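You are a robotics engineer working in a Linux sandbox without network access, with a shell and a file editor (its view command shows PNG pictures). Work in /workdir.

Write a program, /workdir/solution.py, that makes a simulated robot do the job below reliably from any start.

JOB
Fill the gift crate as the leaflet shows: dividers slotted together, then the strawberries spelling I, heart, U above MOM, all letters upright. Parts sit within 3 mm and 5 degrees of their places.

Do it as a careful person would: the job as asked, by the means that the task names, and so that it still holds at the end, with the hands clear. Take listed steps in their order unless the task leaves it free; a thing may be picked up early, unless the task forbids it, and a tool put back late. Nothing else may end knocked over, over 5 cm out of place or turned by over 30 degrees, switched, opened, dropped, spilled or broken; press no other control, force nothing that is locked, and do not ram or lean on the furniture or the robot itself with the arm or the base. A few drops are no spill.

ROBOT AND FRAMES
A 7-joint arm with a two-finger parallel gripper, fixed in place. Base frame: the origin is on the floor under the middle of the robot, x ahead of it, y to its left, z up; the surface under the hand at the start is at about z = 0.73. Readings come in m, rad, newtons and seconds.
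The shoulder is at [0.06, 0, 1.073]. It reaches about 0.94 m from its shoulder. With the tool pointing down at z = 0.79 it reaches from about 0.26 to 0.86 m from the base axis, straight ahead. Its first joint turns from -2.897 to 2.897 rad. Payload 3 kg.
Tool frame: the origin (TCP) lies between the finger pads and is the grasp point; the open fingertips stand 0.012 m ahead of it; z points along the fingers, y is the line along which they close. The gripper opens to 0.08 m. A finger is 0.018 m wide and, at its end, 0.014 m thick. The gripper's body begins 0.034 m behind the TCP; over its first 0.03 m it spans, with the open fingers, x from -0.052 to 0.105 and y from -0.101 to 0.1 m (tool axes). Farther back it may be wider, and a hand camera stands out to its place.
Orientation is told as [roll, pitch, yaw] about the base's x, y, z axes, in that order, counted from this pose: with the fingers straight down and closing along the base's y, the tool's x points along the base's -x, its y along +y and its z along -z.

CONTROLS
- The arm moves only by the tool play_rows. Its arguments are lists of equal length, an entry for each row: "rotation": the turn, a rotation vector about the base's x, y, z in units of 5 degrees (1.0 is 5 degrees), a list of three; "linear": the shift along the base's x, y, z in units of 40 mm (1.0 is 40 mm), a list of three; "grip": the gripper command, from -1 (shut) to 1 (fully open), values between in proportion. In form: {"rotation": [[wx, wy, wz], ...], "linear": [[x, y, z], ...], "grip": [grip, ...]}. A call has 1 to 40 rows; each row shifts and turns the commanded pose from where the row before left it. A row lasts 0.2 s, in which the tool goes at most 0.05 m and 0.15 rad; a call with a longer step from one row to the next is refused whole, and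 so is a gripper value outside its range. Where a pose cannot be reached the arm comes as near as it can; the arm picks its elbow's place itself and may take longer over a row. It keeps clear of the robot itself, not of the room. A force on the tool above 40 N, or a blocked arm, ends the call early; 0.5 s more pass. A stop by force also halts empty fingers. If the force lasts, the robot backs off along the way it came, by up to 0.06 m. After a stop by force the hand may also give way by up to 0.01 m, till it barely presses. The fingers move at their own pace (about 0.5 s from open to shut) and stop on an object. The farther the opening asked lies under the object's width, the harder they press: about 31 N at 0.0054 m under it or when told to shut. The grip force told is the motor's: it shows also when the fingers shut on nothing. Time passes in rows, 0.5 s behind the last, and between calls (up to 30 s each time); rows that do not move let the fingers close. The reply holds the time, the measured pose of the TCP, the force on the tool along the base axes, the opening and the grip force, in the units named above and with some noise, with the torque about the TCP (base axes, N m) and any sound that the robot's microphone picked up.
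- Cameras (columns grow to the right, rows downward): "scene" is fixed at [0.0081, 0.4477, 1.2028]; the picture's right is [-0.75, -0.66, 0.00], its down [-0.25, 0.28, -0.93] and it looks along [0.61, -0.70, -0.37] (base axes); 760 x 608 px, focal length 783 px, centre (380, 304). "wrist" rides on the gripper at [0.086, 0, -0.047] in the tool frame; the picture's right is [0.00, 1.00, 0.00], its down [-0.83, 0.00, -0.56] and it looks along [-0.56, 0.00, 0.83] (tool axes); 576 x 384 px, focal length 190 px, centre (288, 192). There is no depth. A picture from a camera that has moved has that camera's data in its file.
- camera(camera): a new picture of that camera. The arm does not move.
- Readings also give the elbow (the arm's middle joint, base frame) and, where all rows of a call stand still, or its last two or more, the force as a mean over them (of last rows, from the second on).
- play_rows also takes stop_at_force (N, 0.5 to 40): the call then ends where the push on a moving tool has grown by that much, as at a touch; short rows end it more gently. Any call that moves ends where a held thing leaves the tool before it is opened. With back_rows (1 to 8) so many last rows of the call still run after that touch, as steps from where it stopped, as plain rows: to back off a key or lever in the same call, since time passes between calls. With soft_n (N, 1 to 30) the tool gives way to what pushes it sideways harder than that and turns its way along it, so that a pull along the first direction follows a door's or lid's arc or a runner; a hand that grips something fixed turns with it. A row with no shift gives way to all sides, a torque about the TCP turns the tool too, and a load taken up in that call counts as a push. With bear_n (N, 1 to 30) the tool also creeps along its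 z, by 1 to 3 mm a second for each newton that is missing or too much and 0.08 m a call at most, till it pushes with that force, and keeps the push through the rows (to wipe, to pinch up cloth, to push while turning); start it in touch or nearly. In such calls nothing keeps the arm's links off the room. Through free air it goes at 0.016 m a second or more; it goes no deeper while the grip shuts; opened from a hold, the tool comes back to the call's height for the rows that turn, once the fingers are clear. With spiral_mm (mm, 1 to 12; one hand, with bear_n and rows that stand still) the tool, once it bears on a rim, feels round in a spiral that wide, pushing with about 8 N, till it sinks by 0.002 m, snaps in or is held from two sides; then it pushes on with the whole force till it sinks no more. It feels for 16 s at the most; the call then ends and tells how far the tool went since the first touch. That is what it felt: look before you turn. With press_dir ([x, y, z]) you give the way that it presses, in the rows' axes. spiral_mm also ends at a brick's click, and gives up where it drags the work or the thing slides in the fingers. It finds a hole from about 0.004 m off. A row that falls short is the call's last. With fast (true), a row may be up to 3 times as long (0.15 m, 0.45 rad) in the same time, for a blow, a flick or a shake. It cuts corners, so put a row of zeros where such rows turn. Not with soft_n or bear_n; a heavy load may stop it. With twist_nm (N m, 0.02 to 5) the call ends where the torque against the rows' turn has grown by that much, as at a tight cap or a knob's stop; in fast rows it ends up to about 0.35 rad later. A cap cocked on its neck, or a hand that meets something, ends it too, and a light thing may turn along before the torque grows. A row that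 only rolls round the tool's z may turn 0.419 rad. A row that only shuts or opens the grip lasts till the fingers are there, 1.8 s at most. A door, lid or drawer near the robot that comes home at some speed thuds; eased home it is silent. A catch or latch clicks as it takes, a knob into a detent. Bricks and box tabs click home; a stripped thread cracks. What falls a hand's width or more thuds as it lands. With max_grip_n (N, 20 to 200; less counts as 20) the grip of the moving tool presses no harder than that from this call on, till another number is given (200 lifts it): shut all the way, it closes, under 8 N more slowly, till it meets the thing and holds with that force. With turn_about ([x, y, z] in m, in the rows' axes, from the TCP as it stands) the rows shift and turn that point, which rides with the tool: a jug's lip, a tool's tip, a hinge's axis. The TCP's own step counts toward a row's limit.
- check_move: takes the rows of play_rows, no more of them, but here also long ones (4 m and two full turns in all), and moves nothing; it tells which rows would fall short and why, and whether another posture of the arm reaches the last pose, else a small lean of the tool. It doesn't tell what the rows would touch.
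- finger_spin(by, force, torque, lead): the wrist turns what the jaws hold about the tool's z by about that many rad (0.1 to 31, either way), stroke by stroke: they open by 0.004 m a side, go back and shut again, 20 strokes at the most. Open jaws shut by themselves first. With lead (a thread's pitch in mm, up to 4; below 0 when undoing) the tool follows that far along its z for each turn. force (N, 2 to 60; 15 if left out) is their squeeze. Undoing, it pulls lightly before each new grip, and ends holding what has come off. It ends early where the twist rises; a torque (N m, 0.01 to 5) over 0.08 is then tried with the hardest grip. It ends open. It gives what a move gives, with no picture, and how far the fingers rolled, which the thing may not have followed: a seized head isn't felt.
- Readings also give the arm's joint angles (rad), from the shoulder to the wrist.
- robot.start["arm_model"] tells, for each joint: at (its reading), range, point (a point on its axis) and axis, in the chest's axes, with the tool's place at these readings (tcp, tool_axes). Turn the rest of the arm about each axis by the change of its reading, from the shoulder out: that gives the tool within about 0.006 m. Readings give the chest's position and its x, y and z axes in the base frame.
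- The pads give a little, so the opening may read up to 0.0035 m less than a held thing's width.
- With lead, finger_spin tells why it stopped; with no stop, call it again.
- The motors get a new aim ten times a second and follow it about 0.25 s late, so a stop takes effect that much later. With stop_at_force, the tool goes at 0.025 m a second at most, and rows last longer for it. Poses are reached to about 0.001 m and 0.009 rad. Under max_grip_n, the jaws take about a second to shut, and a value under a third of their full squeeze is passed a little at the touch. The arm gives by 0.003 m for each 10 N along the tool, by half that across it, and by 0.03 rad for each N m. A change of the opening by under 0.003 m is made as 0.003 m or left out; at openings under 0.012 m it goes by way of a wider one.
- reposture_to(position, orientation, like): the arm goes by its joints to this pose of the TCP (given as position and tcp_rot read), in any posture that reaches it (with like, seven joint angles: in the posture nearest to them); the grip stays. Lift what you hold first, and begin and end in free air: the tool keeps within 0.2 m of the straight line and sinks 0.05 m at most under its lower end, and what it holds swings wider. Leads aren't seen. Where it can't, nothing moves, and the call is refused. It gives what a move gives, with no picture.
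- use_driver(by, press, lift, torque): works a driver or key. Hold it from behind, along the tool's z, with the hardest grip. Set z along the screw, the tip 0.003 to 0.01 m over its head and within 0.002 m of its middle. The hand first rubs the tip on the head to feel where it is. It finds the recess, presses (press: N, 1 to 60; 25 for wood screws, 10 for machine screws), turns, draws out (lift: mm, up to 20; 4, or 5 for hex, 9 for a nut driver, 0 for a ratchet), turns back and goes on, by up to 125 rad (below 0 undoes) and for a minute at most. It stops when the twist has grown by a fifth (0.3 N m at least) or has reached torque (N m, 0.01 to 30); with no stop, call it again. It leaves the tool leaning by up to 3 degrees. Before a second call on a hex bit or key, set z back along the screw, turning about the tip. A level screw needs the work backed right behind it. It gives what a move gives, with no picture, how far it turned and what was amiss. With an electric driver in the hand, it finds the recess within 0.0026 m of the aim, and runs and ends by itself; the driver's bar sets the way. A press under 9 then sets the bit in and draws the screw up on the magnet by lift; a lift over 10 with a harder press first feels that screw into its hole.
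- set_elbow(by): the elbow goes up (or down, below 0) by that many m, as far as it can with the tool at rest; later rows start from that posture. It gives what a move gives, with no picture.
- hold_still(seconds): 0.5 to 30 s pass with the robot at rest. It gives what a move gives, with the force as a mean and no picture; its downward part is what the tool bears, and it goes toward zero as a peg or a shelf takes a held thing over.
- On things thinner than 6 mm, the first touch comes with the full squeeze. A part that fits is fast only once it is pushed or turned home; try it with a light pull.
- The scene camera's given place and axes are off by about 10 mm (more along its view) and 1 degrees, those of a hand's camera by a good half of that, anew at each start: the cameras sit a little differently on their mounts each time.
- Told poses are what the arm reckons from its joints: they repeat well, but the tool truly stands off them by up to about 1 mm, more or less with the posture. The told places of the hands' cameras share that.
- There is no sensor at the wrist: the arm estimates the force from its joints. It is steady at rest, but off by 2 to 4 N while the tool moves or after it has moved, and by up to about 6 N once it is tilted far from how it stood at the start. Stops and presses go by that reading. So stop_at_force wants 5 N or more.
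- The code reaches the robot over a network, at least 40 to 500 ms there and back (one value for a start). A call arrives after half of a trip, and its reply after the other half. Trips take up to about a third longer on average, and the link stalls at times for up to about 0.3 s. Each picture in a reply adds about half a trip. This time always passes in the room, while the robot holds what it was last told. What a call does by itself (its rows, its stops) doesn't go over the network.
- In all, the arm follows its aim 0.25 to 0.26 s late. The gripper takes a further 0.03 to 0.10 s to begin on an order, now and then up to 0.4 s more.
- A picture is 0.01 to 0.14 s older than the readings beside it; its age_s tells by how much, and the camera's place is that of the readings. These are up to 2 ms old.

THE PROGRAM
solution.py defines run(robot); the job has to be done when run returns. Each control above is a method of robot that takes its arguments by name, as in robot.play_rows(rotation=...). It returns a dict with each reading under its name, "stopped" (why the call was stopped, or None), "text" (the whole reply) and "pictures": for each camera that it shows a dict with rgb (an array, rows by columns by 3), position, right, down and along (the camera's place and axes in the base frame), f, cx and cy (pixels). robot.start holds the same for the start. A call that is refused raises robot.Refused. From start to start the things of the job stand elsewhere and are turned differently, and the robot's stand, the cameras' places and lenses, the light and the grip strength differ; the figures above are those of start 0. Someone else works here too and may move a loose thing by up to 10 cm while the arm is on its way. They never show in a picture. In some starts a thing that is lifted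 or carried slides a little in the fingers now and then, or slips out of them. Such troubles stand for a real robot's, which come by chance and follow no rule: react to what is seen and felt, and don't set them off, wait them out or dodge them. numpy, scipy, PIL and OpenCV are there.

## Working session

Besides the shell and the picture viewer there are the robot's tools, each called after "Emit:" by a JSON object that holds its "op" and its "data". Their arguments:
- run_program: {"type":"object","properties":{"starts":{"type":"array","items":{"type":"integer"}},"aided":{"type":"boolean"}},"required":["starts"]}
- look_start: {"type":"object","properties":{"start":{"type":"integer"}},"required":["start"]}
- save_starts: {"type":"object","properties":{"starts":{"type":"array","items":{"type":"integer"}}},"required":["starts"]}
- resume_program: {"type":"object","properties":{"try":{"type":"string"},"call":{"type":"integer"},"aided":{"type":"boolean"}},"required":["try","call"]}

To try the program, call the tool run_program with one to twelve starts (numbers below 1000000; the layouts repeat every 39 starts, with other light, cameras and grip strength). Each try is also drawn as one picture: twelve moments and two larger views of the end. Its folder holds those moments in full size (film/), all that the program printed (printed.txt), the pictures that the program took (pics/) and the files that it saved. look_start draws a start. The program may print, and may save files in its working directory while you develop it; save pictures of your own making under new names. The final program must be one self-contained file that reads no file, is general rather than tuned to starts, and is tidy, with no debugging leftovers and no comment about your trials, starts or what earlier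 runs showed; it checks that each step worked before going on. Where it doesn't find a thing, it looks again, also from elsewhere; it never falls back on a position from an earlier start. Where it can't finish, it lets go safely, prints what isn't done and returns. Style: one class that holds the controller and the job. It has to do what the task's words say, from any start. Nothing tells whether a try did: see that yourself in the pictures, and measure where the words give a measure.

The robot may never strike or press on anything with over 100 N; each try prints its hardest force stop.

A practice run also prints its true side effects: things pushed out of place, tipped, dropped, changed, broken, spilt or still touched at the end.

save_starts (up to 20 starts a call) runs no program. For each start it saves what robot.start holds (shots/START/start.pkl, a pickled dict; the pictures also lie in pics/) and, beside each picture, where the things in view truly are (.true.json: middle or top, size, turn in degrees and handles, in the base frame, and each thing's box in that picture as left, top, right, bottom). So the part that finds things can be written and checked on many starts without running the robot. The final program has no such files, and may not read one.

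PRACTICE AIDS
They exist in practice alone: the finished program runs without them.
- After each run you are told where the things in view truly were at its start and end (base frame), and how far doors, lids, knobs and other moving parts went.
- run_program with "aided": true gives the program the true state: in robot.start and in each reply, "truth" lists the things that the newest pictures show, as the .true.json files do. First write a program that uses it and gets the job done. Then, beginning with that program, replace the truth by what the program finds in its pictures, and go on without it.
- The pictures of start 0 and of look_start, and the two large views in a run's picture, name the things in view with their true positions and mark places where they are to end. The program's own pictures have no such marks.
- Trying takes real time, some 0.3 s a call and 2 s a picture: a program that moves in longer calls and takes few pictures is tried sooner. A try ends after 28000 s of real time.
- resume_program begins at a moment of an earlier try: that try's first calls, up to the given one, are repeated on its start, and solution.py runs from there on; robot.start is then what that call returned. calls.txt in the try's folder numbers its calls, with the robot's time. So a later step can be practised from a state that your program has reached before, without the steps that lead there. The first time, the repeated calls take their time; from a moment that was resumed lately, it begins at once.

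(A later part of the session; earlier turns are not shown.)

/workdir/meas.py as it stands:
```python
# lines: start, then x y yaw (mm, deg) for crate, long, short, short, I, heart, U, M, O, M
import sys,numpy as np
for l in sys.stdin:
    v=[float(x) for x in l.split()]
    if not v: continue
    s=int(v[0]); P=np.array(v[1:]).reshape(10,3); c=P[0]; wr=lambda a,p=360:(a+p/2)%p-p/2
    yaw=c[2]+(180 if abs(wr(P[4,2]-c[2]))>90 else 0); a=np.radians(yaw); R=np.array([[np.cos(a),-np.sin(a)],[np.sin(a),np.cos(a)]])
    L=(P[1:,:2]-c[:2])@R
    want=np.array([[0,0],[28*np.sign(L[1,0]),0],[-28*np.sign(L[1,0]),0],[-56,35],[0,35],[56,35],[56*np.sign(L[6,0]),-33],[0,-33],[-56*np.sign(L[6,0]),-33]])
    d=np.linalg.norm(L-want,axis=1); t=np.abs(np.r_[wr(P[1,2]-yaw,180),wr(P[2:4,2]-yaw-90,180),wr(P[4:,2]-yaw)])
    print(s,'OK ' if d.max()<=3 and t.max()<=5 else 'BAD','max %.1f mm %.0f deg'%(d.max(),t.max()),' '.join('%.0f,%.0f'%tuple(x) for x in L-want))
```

View /workdir/runs/076_start248/film.png

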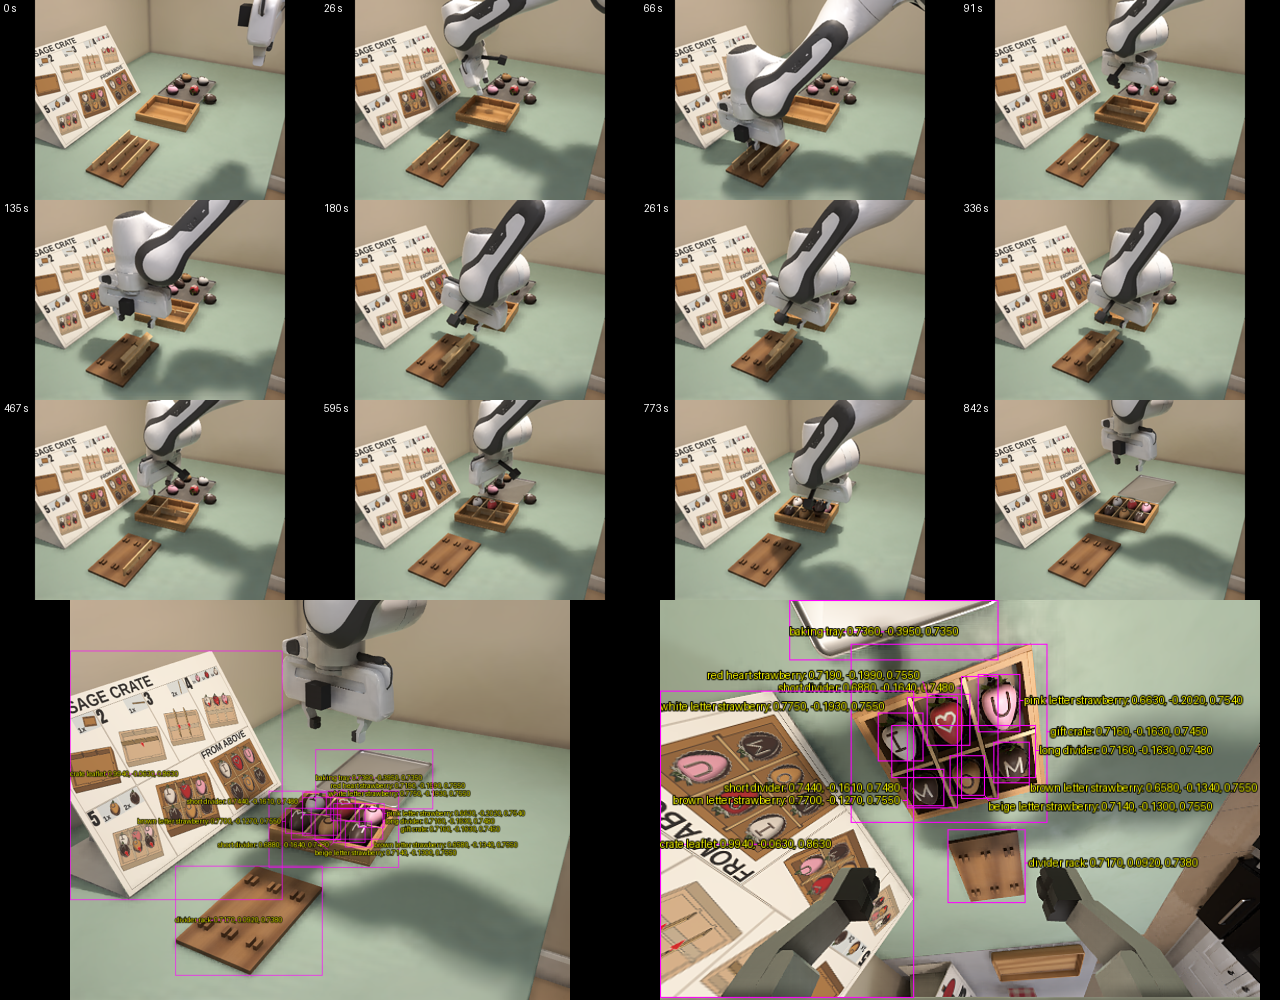

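View /workdir/runs/076_start254/film.png

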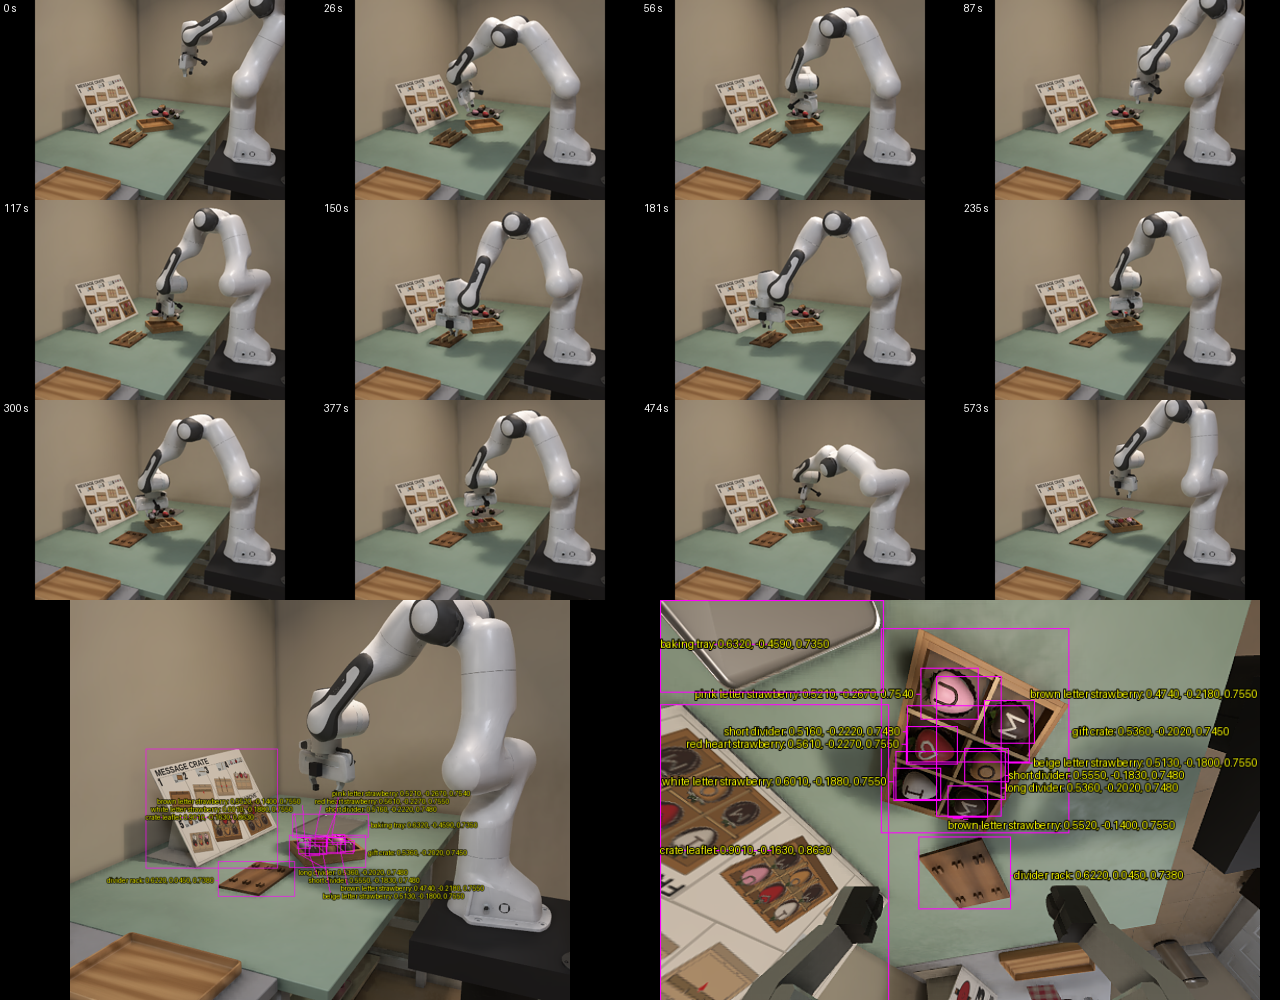

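Emit:
{"op": "run_program", "data": {"starts": [259,260,261,262,263,264,265,266,267,268,269,270], "aided": false}}

```text
start 259: the program ran to its end; ended at 765 s after 322 calls; force stops 0; side effects: none; picture: runs/077_start259/film.png
truly, at the start (base frame, m): gift crate middle [0.616, -0.06, 0.745], turned 113.0 degrees; long divider middle [0.67, 0.179, 0.75], turned -100.0 degrees; short divider middle [0.592, 0.192, 0.75], turned -100.0 degrees; short divider middle [0.631, 0.186, 0.75], turned -100.0 degrees; white letter strawberry middle [0.597, -0.415, 0.753], turned -76.0 degrees; red heart strawberry middle [0.513, -0.267, 0.749], turned 60.0 degrees; pink letter strawberry middle [0.678, -0.275, 0.752], turned -82.0 degrees; brown letter strawberry middle [0.677, -0.345, 0.753], turned -102.0 degrees; beige letter strawberry middle [0.677, -0.414, 0.753], turned -68.0 degrees; brown letter strawberry middle [0.594, -0.291, 0.753], turned 164.0 degrees; baking tray middle [0.636, -0.345, 0.735], turned -90.0 degrees
truly, at the end (base frame, m): gift crate middle [0.622, -0.053, 0.745], turned 114.0 degrees; long divider middle [0.622, -0.053, 0.748], turned -67.0 degrees; short divider middle [0.633, -0.079, 0.748], turned -156.0 degrees; short divider middle [0.611, -0.027, 0.748], turned -156.0 degrees; white letter strawberry middle [0.632, 0.012, 0.755], turned -65.0 degrees; red heart strawberry middle [0.654, -0.039, 0.755], turned -65.0 degrees; pink letter strawberry middle [0.677, -0.09, 0.754], turned -66.0 degrees; brown letter strawberry middle [0.616, -0.117, 0.755], turned -67.0 degrees; beige letter strawberry middle [0.592, -0.066, 0.755], turned -66.0 degrees; brown letter strawberry middle [0.571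, -0.015, 0.755], turned -67.0 degrees; crate leaflet middle [0.898, -0.112, 0.863], turned -86.0 degrees; divider rack middle [0.63, 0.185, 0.738], turned -101.0 degrees; baking tray middle [0.636, -0.345, 0.735], turned -90.0 degrees
berry heart: it slipped out of the fingers
berry U: it is no longer where it was
berry M: it slipped out of the fingers
The crate is filled.

start 260: the program ran to its end; ended at 765 s after 359 calls; force stops 0; side effects: none; picture: runs/077_start260/film.png
truly, at the start (base frame, m): gift crate middle [0.449, 0.406, 0.745], turned 26.0 degrees; long divider middle [0.365, 0.641, 0.75], turned -45.0 degrees; short divider middle [0.308, 0.584, 0.75], turned -45.0 degrees; short divider middle [0.337, 0.612, 0.75], turned -45.0 degrees; white letter strawberry middle [0.716, 0.2, 0.753], turned -31.0 degrees; red heart strawberry middle [0.617, 0.298, 0.753], turned -65.0 degrees; pink letter strawberry middle [0.673, 0.355, 0.752], turned -37.0 degrees; brown letter strawberry middle [0.723, 0.306, 0.753], turned -57.0 degrees; beige letter strawberry middle [0.786, 0.247, 0.753], turned 115.0 degrees; brown letter strawberry middle [0.579, 0.222, 0.749], turned 139.0 degrees; baking tray middle [0.694, 0.276, 0.735], turned -45.0 degrees
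truly, at the end (base frame, m): gift crate middle [0.453, 0.417, 0.745], turned 27.0 degrees; long divider middle [0.453, 0.416, 0.748], turned -153.0 degrees; short divider middle [0.429, 0.403, 0.748], turned -63.0 degrees; short divider middle [0.478, 0.429, 0.748], turned -63.0 degrees; white letter strawberry middle [0.387, 0.423, 0.755], turned 27.0 degrees; red heart strawberry middle [0.438, 0.448, 0.755], turned 26.0 degrees; pink letter strawberry middle [0.488, 0.473, 0.754], turned 26.0 degrees; brown letter strawberry middle [0.518, 0.413, 0.755], turned 27.0 degrees; beige letter strawberry middle [0.469, 0.388, 0.755], turned 27.0 degrees; brown letter strawberry middle [0.419, 0.363, 0.755], turned 27.0 degrees; divider rack middle [0.339, 0.615, 0.738], turned -45.0 degrees; crate leaflet middle [0.708, 0.582, 0.863], turned -41.0 degrees; baking tray middle [0.694, 0.276, 0.735], turned -45.0 degrees
The crate is filled.

start 261: the program ran to its end; ended at 447 s after 239 calls; force stops 0; side effects: none; picture: runs/077_start261/film.png
truly, at the start (base frame, m): gift crate middle [0.634, -0.021, 0.745], turned 62.0 degrees; long divider middle [0.664, 0.206, 0.75], turned -91.0 degrees; short divider middle [0.584, 0.208, 0.75], turned -91.0 degrees; short divider middle [0.624, 0.207, 0.75], turned -91.0 degrees; white letter strawberry middle [0.512, -0.242, 0.749], turned -147.0 degrees; red heart strawberry middle [0.608, -0.234, 0.753], turned -108.0 degrees; pink letter strawberry middle [0.688, -0.231, 0.752], turned -80.0 degrees; brown letter strawberry middle [0.691, -0.301, 0.753], turned -100.0 degrees; beige letter strawberry middle [0.712, -0.373, 0.753], turned -62.0 degrees; brown letter strawberry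 middle [0.611, -0.304, 0.753], turned -83.0 degrees; baking tray middle [0.649, -0.302, 0.735], turned -88.0 degrees
truly, at the end (base frame, m): gift crate middle [0.642, -0.021, 0.745], turned 62.0 degrees; long divider middle [0.642, -0.021, 0.748], turned -118.0 degrees; short divider middle [0.629, -0.045, 0.748], turned 152.0 degrees; short divider middle [0.655, 0.004, 0.748], turned 152.0 degrees; white letter strawberry middle [0.698, 0.012, 0.755], turned -118.0 degrees; red heart strawberry middle [0.674, -0.037, 0.755], turned -117.0 degrees; pink letter strawberry middle [0.647, -0.086, 0.754], turned -117.0 degrees; brown letter strawberry middle [0.639, 0.044, 0.755], turned -118.0 degrees; beige letter strawberry middle [0.612, -0.005, 0.755], turned -118.0 degrees; brown letter strawberry middle [0.586, -0.055, 0.755], turned -118.0 degrees; crate leaflet middle [0.912, 0.006, 0.863], turned -95.0 degrees; divider rack middle [0.624, 0.207, 0.738], turned -91.0 degrees; baking tray middle [0.649, -0.302, 0.735], turned -88.0 degrees
The crate is filled.

start 262: the program ran to its end; ended at 477 s after 239 calls; force stops 0; side effects: none; picture: runs/077_start262/film.png
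truly, at the start (base frame, m): gift crate middle [0.553, -0.078, 0.745], turned 74.0 degrees; long divider middle [0.668, 0.214, 0.75], turned -87.0 degrees; short divider middle [0.588, 0.209, 0.75], turned -87.0 degrees; short divider middle [0.628, 0.211, 0.75], turned -87.0 degrees; white letter strawberry middle [0.513, -0.293, 0.749], turned 173.0 degrees; red heart strawberry middle [0.614, -0.279, 0.753], turned -110.0 degrees; pink letter strawberry middle [0.694, -0.278, 0.752], turned -82.0 degrees; brown letter strawberry middle [0.694, -0.348, 0.753], turned -102.0 degrees; beige letter strawberry middle [0.695, -0.417, 0.753], turned -68.0 degrees; brown letter strawberry middle [0.623, -0.404, 0.753], turned 171.0 degrees; divider rack middle [0.628, 0.211, 0.738], turned -87.0 degrees
truly, at the end (base frame, m): gift crate middle [0.556, -0.075, 0.745], turned 74.0 degrees; long divider middle [0.556, -0.075, 0.748], turned -105.0 degrees; short divider middle [0.564, -0.048, 0.748], turned 164.0 degrees; short divider middle [0.549, -0.102, 0.748], turned 164.0 degrees; white letter strawberry middle [0.606, -0.031, 0.755], turned -105.0 degrees; red heart strawberry middle [0.591, -0.085, 0.755], turned -105.0 degrees; pink letter strawberry middle [0.575, -0.138, 0.754], turned -105.0 degrees; brown letter strawberry middle [0.539, -0.013, 0.755], turned -106.0 degrees; beige letter strawberry middle [0.525, -0.066, 0.755], turned -106.0 degrees; brown letter strawberry middle [0.51, -0.12, 0.755], turned -106.0 degrees; baking tray middle [0.653, -0.348, 0.735], turned -90.0 degrees; crate leaflet middle [0.891, -0.018, 0.863], turned -91.0 degrees; divider rack middle [0.628, 0.211, 0.738], turned -87.0 degrees
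The crate is filled.

start 263: the program ran to its end; ended at 459 s after 223 calls; force stops 0; side effects: none; picture: runs/077_start263/film.png
truly, at the start (base frame, m): gift crate middle [0.532, 0.474, 0.745], turned 141.0 degrees; long divider middle [0.398, 0.691, 0.75], turned -22.0 degrees; short divider middle [0.369, 0.617, 0.75], turned -22.0 degrees; short divider middle [0.384, 0.654, 0.75], turned -22.0 degrees; white letter strawberry middle [0.77, 0.228, 0.753], turned -136.0 degrees; red heart strawberry middle [0.688, 0.298, 0.753], turned -65.0 degrees; pink letter strawberry middle [0.731, 0.371, 0.752], turned 35.0 degrees; brown letter strawberry middle [0.794, 0.306, 0.753], turned -57.0 degrees; beige letter strawberry middle [0.843, 0.257, 0.753], turned -23.0 degrees; brown letter strawberry middle [0.684, 0.193, 0.75], turned 133.0 degrees; baking tray middle [0.764, 0.277, 0.735], turned -45.0 degrees
truly, at the end (base frame, m): gift crate middle [0.529, 0.476, 0.745], turned 141.0 degrees; long divider middle [0.529, 0.477, 0.748], turned -39.0 degrees; short divider middle [0.507, 0.494, 0.748], turned -129.0 degrees; short divider middle [0.551, 0.459, 0.748], turned -129.0 degrees; white letter strawberry middle [0.508, 0.54, 0.755], turned -39.0 degrees; red heart strawberry middle [0.551, 0.504, 0.755], turned -38.0 degrees; pink letter strawberry middle [0.594, 0.468, 0.754], turned -38.0 degrees; brown letter strawberry middle [0.464, 0.486, 0.755], turned -38.0 degrees; beige letter strawberry middle [0.509, 0.451, 0.755], turned -40.0 degrees; brown letter strawberry middle [0.552, 0.416, 0.755], turned -38.0 degrees; crate leaflet middle [0.718, 0.641, 0.863], turned -42.0 degrees; divider rack middle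 [0.383, 0.654, 0.738], turned -22.0 degrees; baking tray middle [0.764, 0.277, 0.735], turned -45.0 degrees
The crate is filled.

start 264: the program ran to its end; ended at 647 s after 270 calls; force stops 0; side effects: none; picture: runs/077_start264/film.png
truly, at the start (base frame, m): gift crate middle [0.703, -0.12, 0.745], turned -99.0 degrees; long divider middle [0.768, 0.095, 0.75], turned -89.0 degrees; short divider middle [0.688, 0.094, 0.75], turned -89.0 degrees; short divider middle [0.728, 0.094, 0.75], turned -89.0 degrees; white letter strawberry middle [0.617, -0.404, 0.749], turned 166.0 degrees; red heart strawberry middle [0.704, -0.312, 0.753], turned -109.0 degrees; pink letter strawberry middle [0.785, -0.31, 0.752], turned -81.0 degrees; brown letter strawberry middle [0.785, -0.38, 0.753], turned -101.0 degrees; beige letter strawberry middle [0.786, -0.45, 0.753], turned -67.0 degrees; brown letter strawberry middle [0.706, -0.381, 0.753], turned -84.0 degrees
truly, at the end (base frame, m): gift crate middle [0.703, -0.123, 0.745], turned -100.0 degrees; long divider middle [0.703, -0.123, 0.748], turned -100.0 degrees; short divider middle [0.708, -0.096, 0.748], turned 170.0 degrees; short divider middle [0.699, -0.151, 0.748], turned 170.0 degrees; white letter strawberry middle [0.748, -0.074, 0.755], turned -100.0 degrees; red heart strawberry middle [0.738, -0.129, 0.755], turned -98.0 degrees; pink letter strawberry middle [0.727, -0.185, 0.754], turned -99.0 degrees; brown letter strawberry middle [0.66, -0.173, 0.755], turned -99.0 degrees; beige letter strawberry middle [0.67, -0.118, 0.755], turned -100.0 degrees; brown letter strawberry middle [0.68, -0.063, 0.755], turned -100.0 degrees; divider rack middle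 [0.727, 0.094, 0.738], turned -89.0 degrees; baking tray middle [0.744, -0.381, 0.735], turned -89.0 degrees; crate leaflet middle [1.03, -0.111, 0.863], turned -91.0 degrees
berry I: it is no longer where it was
The crate is filled.

start 265: the program ran to its end; ended at 479 s after 243 calls; force stops 0; side effects: none; picture: runs/077_start265/film.png
truly, at the start (base frame, m): gift crate middle [0.609, -0.078, 0.745], turned -74.0 degrees; long divider middle [0.666, 0.167, 0.75], turned -85.0 degrees; short divider middle [0.586, 0.16, 0.75], turned -85.0 degrees; short divider middle [0.626, 0.163, 0.75], turned -85.0 degrees; white letter strawberry middle [0.514, -0.372, 0.749], turned -132.0 degrees; red heart strawberry middle [0.606, -0.461, 0.753], turned 69.0 degrees; pink letter strawberry middle [0.686, -0.304, 0.752], turned 6.0 degrees; brown letter strawberry middle [0.684, -0.386, 0.753], turned -100.0 degrees; beige letter strawberry middle [0.686, -0.455, 0.753], turned -66.0 degrees; brown letter strawberry middle [0.604, -0.323, 0.753], turned -23.0 degrees
truly, at the end (base frame, m): gift crate middle [0.615, -0.072, 0.745], turned -74.0 degrees; long divider middle [0.615, -0.072, 0.748], turned -74.0 degrees; short divider middle [0.607, -0.045, 0.748], turned -164.0 degrees; short divider middle [0.623, -0.099, 0.748], turned -164.0 degrees; white letter strawberry middle [0.634, -0.009, 0.755], turned -74.0 degrees; red heart strawberry middle [0.649, -0.062, 0.755], turned -73.0 degrees; pink letter strawberry middle [0.664, -0.116, 0.754], turned -74.0 degrees; brown letter strawberry middle [0.599, -0.135, 0.755], turned -74.0 degrees; beige letter strawberry middle [0.583, -0.082, 0.755], turned -74.0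 degrees; brown letter strawberry middle [0.569, -0.028, 0.755], turned -74.0 degrees; crate leaflet middle [0.902, -0.106, 0.863], turned -84.0 degrees; divider rack middle [0.626, 0.164, 0.738], turned -85.0 degrees; baking tray middle [0.642, -0.387, 0.735], turned -88.0 degrees
The crate is filled.

start 266: the program ran to its end; ended at 523 s after 261 calls; force stops 0; side effects: none; picture: runs/077_start266/film.png
truly, at the start (base frame, m): gift crate middle [0.566, -0.077, 0.745], turned 78.0 degrees; long divider middle [0.661, 0.145, 0.75], turned -90.0 degrees; short divider middle [0.581, 0.145, 0.75], turned -90.0 degrees; short divider middle [0.621, 0.145, 0.75], turned -90.0 degrees; white letter strawberry middle [0.589, -0.4, 0.753], turned 124.0 degrees; red heart strawberry middle [0.514, -0.252, 0.749], turned -152.0 degrees; pink letter strawberry middle [0.719, -0.271, 0.752], turned -105.0 degrees; brown letter strawberry middle [0.691, -0.362, 0.753], turned -104.0 degrees; beige letter strawberry middle [0.688, -0.431, 0.753], turned -70.0 degrees; brown letter strawberry middle [0.617, -0.282, 0.753], turned -127.0 degrees; baking tray middle [0.65, -0.36, 0.735], turned -92.0 degrees
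truly, at the end (base frame, m): gift crate middle [0.572, -0.076, 0.745], turned 78.0 degrees; long divider middle [0.572, -0.075, 0.748], turned -102.0 degrees; short divider middle [0.578, -0.048, 0.748], turned 168.0 degrees; short divider middle [0.566, -0.103, 0.748], turned 168.0 degrees; white letter strawberry middle [0.619, -0.027, 0.755], turned -102.0 degrees; red heart strawberry middle [0.607, -0.083, 0.755], turned -102.0 degrees; pink letter strawberry middle [0.593, -0.137, 0.754], turned -101.0 degrees; brown letter strawberry middle [0.529, -0.123, 0.755], turned -102.0 degrees; beige letter strawberry middle [0.54, -0.068, 0.755], turned -102.0 degrees; brown letter strawberry middle [0.552, -0.014, 0.755], turned -102.0 degrees; divider rack middle [0.619, 0.145, 0.738], turned -90.0 degrees; crate leaflet middle [0.884, -0.101, 0.863], turned -95.0 degrees; baking tray middle [0.65, -0.36, 0.735], turned -92.0 degrees
berry M: it slipped out of the fingers
The crate is filled.

start 267: the program ran to its end; ended at 596 s after 261 calls; force stops 0; side effects: none; picture: runs/077_start267/film.png
truly, at the start (base frame, m): gift crate middle [0.599, 0.338, 0.745], turned -50.0 degrees; long divider middle [0.462, 0.549, 0.75], turned -41.0 degrees; short divider middle [0.41, 0.488, 0.75], turned -41.0 degrees; short divider middle [0.436, 0.519, 0.75], turned -41.0 degrees; white letter strawberry middle [0.833, 0.112, 0.753], turned -27.0 degrees; red heart strawberry middle [0.717, 0.223, 0.753], turned 71.0 degrees; pink letter strawberry middle [0.78, 0.264, 0.752], turned -33.0 degrees; brown letter strawberry middle [0.833, 0.218, 0.753], turned -53.0 degrees; beige letter strawberry middle [0.885, 0.172, 0.753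], turned -19.0 degrees; brown letter strawberry middle [0.714, 0.089, 0.749], turned 112.0 degrees
truly, at the end (base frame, m): gift crate middle [0.599, 0.342, 0.745], turned -50.0 degrees; long divider middle [0.599, 0.341, 0.748], turned -50.0 degrees; short divider middle [0.581, 0.363, 0.748], turned -140.0 degrees; short divider middle [0.617, 0.32, 0.748], turned -140.0 degrees; white letter strawberry middle [0.589, 0.407, 0.755], turned -49.0 degrees; red heart strawberry middle [0.627, 0.365, 0.755], turned -48.0 degrees; pink letter strawberry middle [0.662, 0.321, 0.754], turned -49.0 degrees; brown letter strawberry middle [0.538, 0.362, 0.755], turned -49.0 degrees; beige letter strawberry middle [0.575, 0.32, 0.755], turned -50.0 degrees; brown letter strawberry middle [0.611, 0.277, 0.755], turned -49.0 degrees; crate leaflet middle [0.83, 0.505, 0.863], turned -47.0 degrees; divider rack middle [0.436, 0.519, 0.738], turned -40.0 degrees; baking tray middle [0.806, 0.187, 0.735], turned -41.0 degrees
short divider: it slipped out of the fingers
The crate is filled.

start 268: the program ran to its end; ended at 575 s after 261 calls; force stops 0; side effects: none; picture: runs/077_start268/film.png
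truly, at the start (base frame, m): gift crate middle [0.487, 0.515, 0.745], turned -47.0 degrees; long divider middle [0.349, 0.733, 0.75], turned -45.0 degrees; short divider middle [0.292, 0.676, 0.75], turned -45.0 degrees; short divider middle [0.32, 0.704, 0.75], turned -45.0 degrees; white letter strawberry middle [0.716, 0.271, 0.753], turned -31.0 degrees; red heart strawberry middle [0.535, 0.336, 0.749], turned -167.0 degrees; pink letter strawberry middle [0.673, 0.426, 0.752], turned -37.0 degrees; brown letter strawberry middle [0.723, 0.376, 0.753], turned -57.0 degrees; beige letter strawberry middle [0.772, 0.327, 0.753], turned -23.0 degrees; brown letter strawberry middle [0.666, 0.32, 0.753], turned -40.0 degrees; divider rack middle [0.32, 0.704, 0.738], turned -45.0 degrees
truly, at the end (base frame, m): gift crate middle [0.489, 0.521, 0.745], turned -48.0 degrees; long divider middle [0.489, 0.521, 0.748], turned -48.0 degrees; short divider middle [0.508, 0.501, 0.748], turned -138.0 degrees; short divider middle [0.47, 0.542, 0.748], turned -137.0 degrees; white letter strawberry middle [0.477, 0.587, 0.755], turned -47.0 degrees; red heart strawberry middle [0.514, 0.545, 0.755], turned -49.0 degrees; pink letter strawberry middle [0.553, 0.504, 0.754], turned -47.0 degrees; brown letter strawberry middle [0.502, 0.458, 0.755], turned -48.0 degrees; beige letter strawberry middle [0.464, 0.499, 0.755], turned -48.0 degrees; brown letter strawberry middle [0.427, 0.54, 0.755], turned -48.0 degrees; crate leaflet middle [0.685, 0.728, 0.863], turned -43.0 degrees; divider rack middle [0.32, 0.704, 0.738], turned -45.0 degrees; baking tray middle [0.694, 0.347, 0.735], turned -45.0 degrees
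The crate is filled.

start 269: the program ran to its end; ended at 395 s after 207 calls; force stops 0; side effects: none; picture: runs/077_start269/film.png
truly, at the start (base frame, m): gift crate middle [0.517, 0.517, 0.745], turned -36.0 degrees; long divider middle [0.365, 0.711, 0.75], turned -45.0 degrees; short divider middle [0.308, 0.655, 0.75], turned -45.0 degrees; short divider middle [0.337, 0.683, 0.75], turned -45.0 degrees; white letter strawberry middle [0.721, 0.279, 0.753], turned -29.0 degrees; red heart strawberry middle [0.594, 0.271, 0.749], turned -98.0 degrees; pink letter strawberry middle [0.672, 0.433, 0.752], turned -35.0 degrees; brown letter strawberry middle [0.724, 0.385, 0.753], turned -55.0 degrees; beige letter strawberry middle [0.775, 0.338, 0.753], turned -21.0 degrees; brown letter strawberry middle [0.67, 0.327, 0.753], turned -38.0 degrees
truly, at the end (base frame, m): gift crate middle [0.518, 0.526, 0.745], turned -36.0 degrees; long divider middle [0.518, 0.526, 0.748], turned -36.0 degrees; short divider middle [0.541, 0.509, 0.748], turned -126.0 degrees; short divider middle [0.495, 0.542, 0.748], turned -125.0 degrees; white letter strawberry middle [0.493, 0.586, 0.755], turned -36.0 degrees; red heart strawberry middle [0.539, 0.554, 0.755], turned -35.0 degrees; pink letter strawberry middle [0.584, 0.521, 0.754], turned -35.0 degrees; brown letter strawberry middle [0.453, 0.532, 0.755], turned -35.0 degrees; beige letter strawberry middle [0.499, 0.498, 0.755], turned -36.0 degrees; brown letter strawberry middle [0.545, 0.466, 0.755], turned -36.0 degrees; crate leaflet middle [0.701, 0.697, 0.863], turned -51.0 degrees; divider rack middle [0.336, 0.683, 0.738], turned -45.0 degrees; baking tray middle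 [0.696, 0.355, 0.735], turned -43.0 degrees
The crate is filled.

start 270: the program ran to its end; ended at 461 s after 238 calls; force stops 0; side effects: none; picture: runs/077_start270/film.png
truly, at the start (base frame, m): gift crate middle [0.607, -0.136, 0.745], turned -70.0 degrees; long divider middle [0.665, 0.096, 0.75], turned -95.0 degrees; short divider middle [0.586, 0.103, 0.75], turned -95.0 degrees; short divider middle [0.626, 0.099, 0.75], turned -95.0 degrees; white letter strawberry middle [0.618, -0.453, 0.753], turned -27.0 degrees; red heart strawberry middle [0.617, -0.348, 0.753], turned -108.0 degrees; pink letter strawberry middle [0.697, -0.344, 0.752], turned -80.0 degrees; brown letter strawberry middle [0.699, -0.415, 0.753], turned -100.0 degrees; beige letter strawberry middle [0.711, -0.485, 0.753], turned -171.0 degrees; brown letter strawberry middle [0.512, -0.327, 0.749], turned 129.0 degrees
truly, at the end (base frame, m): gift crate middle [0.616, -0.136, 0.745], turned -70.0 degrees; long divider middle [0.615, -0.136, 0.748], turned -70.0 degrees; short divider middle [0.625, -0.162, 0.748], turned -160.0 degrees; short divider middle [0.606, -0.11, 0.748], turned -160.0 degrees; white letter strawberry middle [0.628, -0.072, 0.755], turned -69.0 degrees; red heart strawberry middle [0.649, -0.124, 0.755], turned -69.0 degrees; pink letter strawberry middle [0.667, -0.175, 0.754], turned -70.0 degrees; brown letter strawberry middle [0.604, -0.2, 0.755], turned -70.0 degrees; beige letter strawberry middle [0.585, -0.146, 0.755], turned -69.0 degrees; brown letter strawberry middle [0.566, -0.095, 0.755], turned -69.0 degrees; crate leaflet middle [0.901, -0.086, 0.863], turned -81.0 degrees; divider rack middle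 [0.626, 0.099, 0.738], turned -95.0 degrees; baking tray middle [0.658, -0.416, 0.735], turned -88.0 degrees
berry heart: it slipped out of the fingers
The crate is filled.
```

```bash
cd /workdir && python meas.py <<'E'
259 622 -53 114 622 -53 -67 633 -79 -156 611 -27 -156 632 12 -65 654 -39 -65 677 -90 -66 616 -117 -67 592 -66 -66 571 -15 -67
260 453 417 27 453 416 -153 429 403 -63 478 429 -63 387 423 27 438 448 26 488 473 26 518 413 27 469 388 27 419 363 27
261 642 -21 62 642 -21 -118 629 -45 152 655 4 152 698 12 -118 674 -37 -117 647 -86 -117 639 44 -118 612 -5 -118 586 -55 -118
262 556 -75 74 556 -75 -105 564 -48 164 549 -102 164 606 -31 -105 591 -85 -105 575 -138 -105 539 -13 -106 525 -66 -106 510 -120 -106
263 529 476 141 529 477 -39 507 494 -129 551 459 -129 508 540 -39 551 504 -38 594 468 -38 464 486 -38 509 451 -40 552 416 -38
264 703 -123 -100 703 -123 -100 708 -96 170 699 -151 170 748 -74 -100 738 -129 -98 727 -185 -99 660 -173 -99 670 -118 -100 680 -63 -100
265 615 -72 -74 615 -72 -74 607 -45 -164 623 -99 -164 634 -9 -74 649 -62 -73 664 -116 -74 599 -135 -74 583 -82 -74 569 -28 -74
266 572 -76 78 572 -75 -102 578 -48 168 566 -103 168 619 -27 -102 607 -83 -102 593 -137 -101 529 -123 -102 540 -68 -102 552 -14 -102
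267 599 342 -50 599 341 -50 581 363 -140 617 320 -140 589 407 -49 627 365 -48 662 321 -49 538 362 -49 575 320 -50 611 277 -49
268 489 521 -48 489 521 -48 508 501 -138 470 542 -137 477 587 -47 514 545 -49 553 504 -47 502 458 -48 464 499 -48 427 540 -48
269 518 526 -36 518 526 -36 541 509 -126 495 542 -125 493 586 -36 539 554 -35 584 521 -35 453 532 -35 499 498 -36 545 466 -36
270 616 -136 -70 615 -136 -70 625 -162 -160 606 -110 -160 628 -72 -69 649 -124 -69 667 -175 -70 604 -200 -70 585 -146 -69 566 -95 -69
E
md5sum solution.py old/solution_final4.py; python lint.py 2>&1 | tail; grep -nE "open\(|pickle|truth|imwrite|\.save\(|start [0-9]|TODO|debug" solution.py; grep -n "^class \|^def run\|^import\|^from" solution.py
grep -c . /dev/null; for r in runs/075_start* runs/076_start* runs/077_start*; do n=$(grep -c "slipped" $r/printed.txt); [ $n -gt 0 ] && echo $r slips $n; done; grep -il "thud" runs/07[567]_start*/* 2>/dev/null | head; ls runs/077_start259
```

```text
259 OK  max 1.9 mm 1 deg 0,0 0,-1 -0,1 1,1 0,-0 0,0 0,1 -0,0 1,2
260 OK  max 1.6 mm 1 deg -0,-1 0,-2 -0,-1 -0,0 1,-1 1,-1 0,-0 1,-0 1,0
261 OK  max 1.2 mm 1 deg 0,0 -1,-0 -0,-0 1,-1 -1,1 -1,-0 0,-0 -0,-1 0,-0
262 OK  max 1.4 mm 1 deg 0,0 -0,0 -0,1 -0,1 -0,1 -1,1 1,-0 -0,1 -0,1
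263 OK  max 1.6 mm 1 deg -1,1 -0,0 -0,1 -1,2 -1,1 -0,-0 -1,-0 0,1 -0,1
264 OK  max 1.1 mm 2 deg 0,0 1,0 0,1 -0,1 -0,1 1,-1 1,-1 1,-0 1,-0
265 OK  max 1.4 mm 1 deg 0,0 -0,-0 0,0 1,1 -0,0 -0,-0 0,0 1,-1 1,1
266 OK  max 1.9 mm 1 deg -1,-0 -1,0 -0,-0 -2,1 -0,1 -1,-2 -1,1 -1,0 -0,1
267 OK  max 1.7 mm 2 deg 1,-1 0,-0 0,-0 -0,-1 0,1 1,-0 1,-1 1,0 2,0
268 OK  max 1.3 mm 1 deg 0,0 -0,1 -0,-0 -1,0 -1,-0 -1,1 -0,1 -0,-0 0,-0
269 OK  max 1.4 mm 1 deg 0,0 1,-0 -0,-1 1,-1 1,-0 0,-0 -0,-0 1,-1 1,0
270 OK  max 2.0 mm 1 deg -0,-1 -0,-0 0,-1 -0,-2 0,0 -2,-0 0,-0 -1,0 0,0
92a4e11246b6d935d043ea976470aa67  solution.py
92a4e11246b6d935d043ea976470aa67  old/solution_final4.py
shadows goals shape
shadows drag yaw
shadows draw_out roll
shadows is_ready shape
shadows lay_on_rim shape
shadows park shape
shadows is_handy yaw
shadows advance shape
shadows review shape
shadows run shape
6:from itertools import product
7:from types import SimpleNamespace
9:import cv2
10:import numpy as np
11:from numpy.linalg import inv, norm
12:from scipy.interpolate import CubicSpline
13:from scipy.ndimage import gaussian_filter
14:from scipy.spatial import cKDTree
15:from scipy.spatial.transform import Rotation
1303:class GiftCrateJob:
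2082:def run(robot):
0
runs/075_start246 slips 2
runs/076_start247 slips 2
runs/076_start248 slips 2
runs/076_start253 slips 1
runs/077_start259 slips 2
runs/077_start266 slips 1
runs/077_start267 slips 1
runs/077_start270 slips 1
runs/075_start239/film.png
calls.txt
film
film.png
pics
printed.txt
solution.py
```

View /workdir/runs/077_start260/film.png

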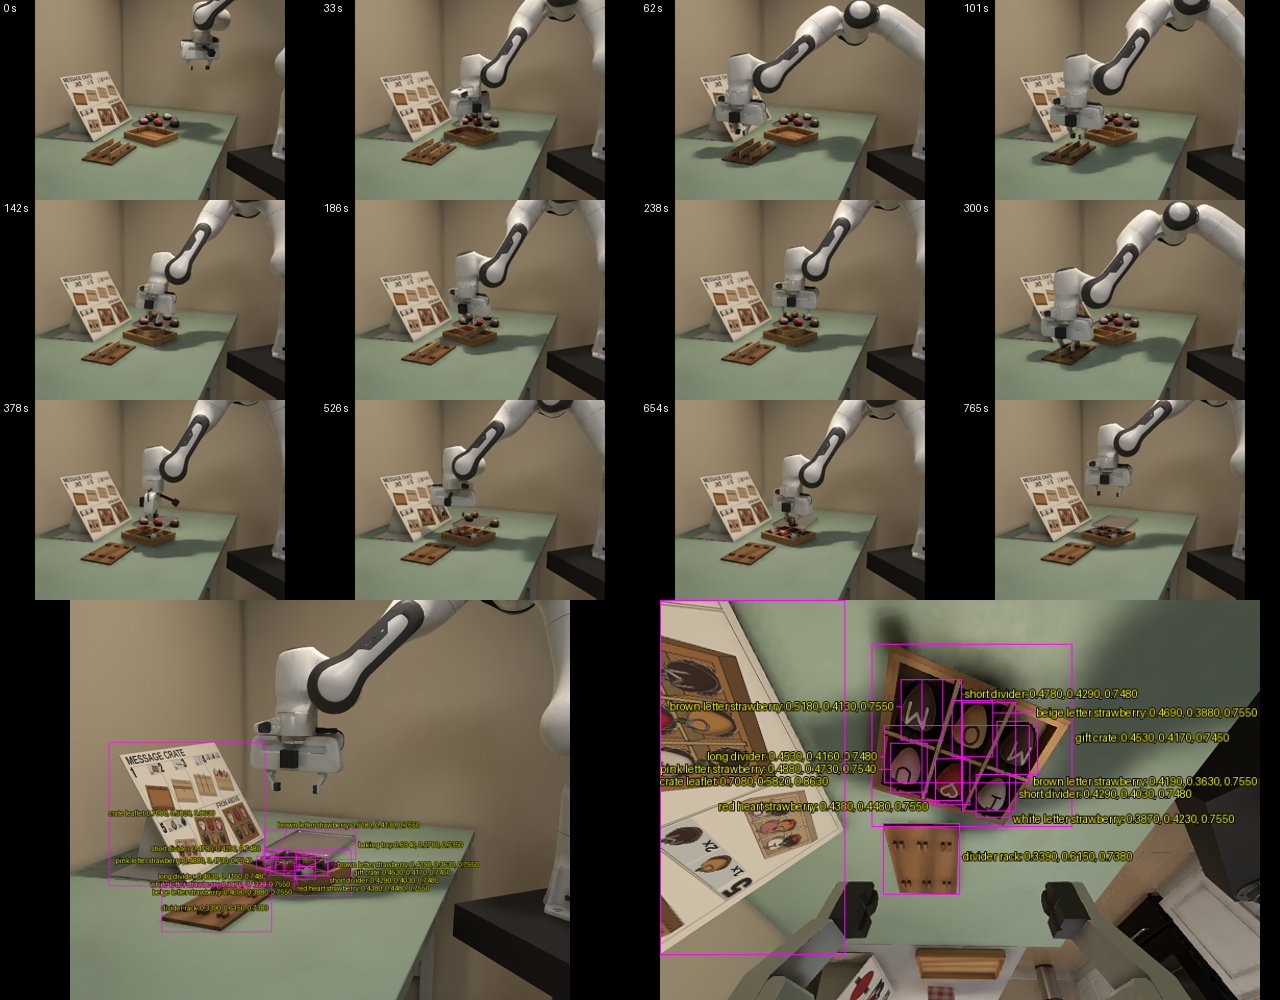

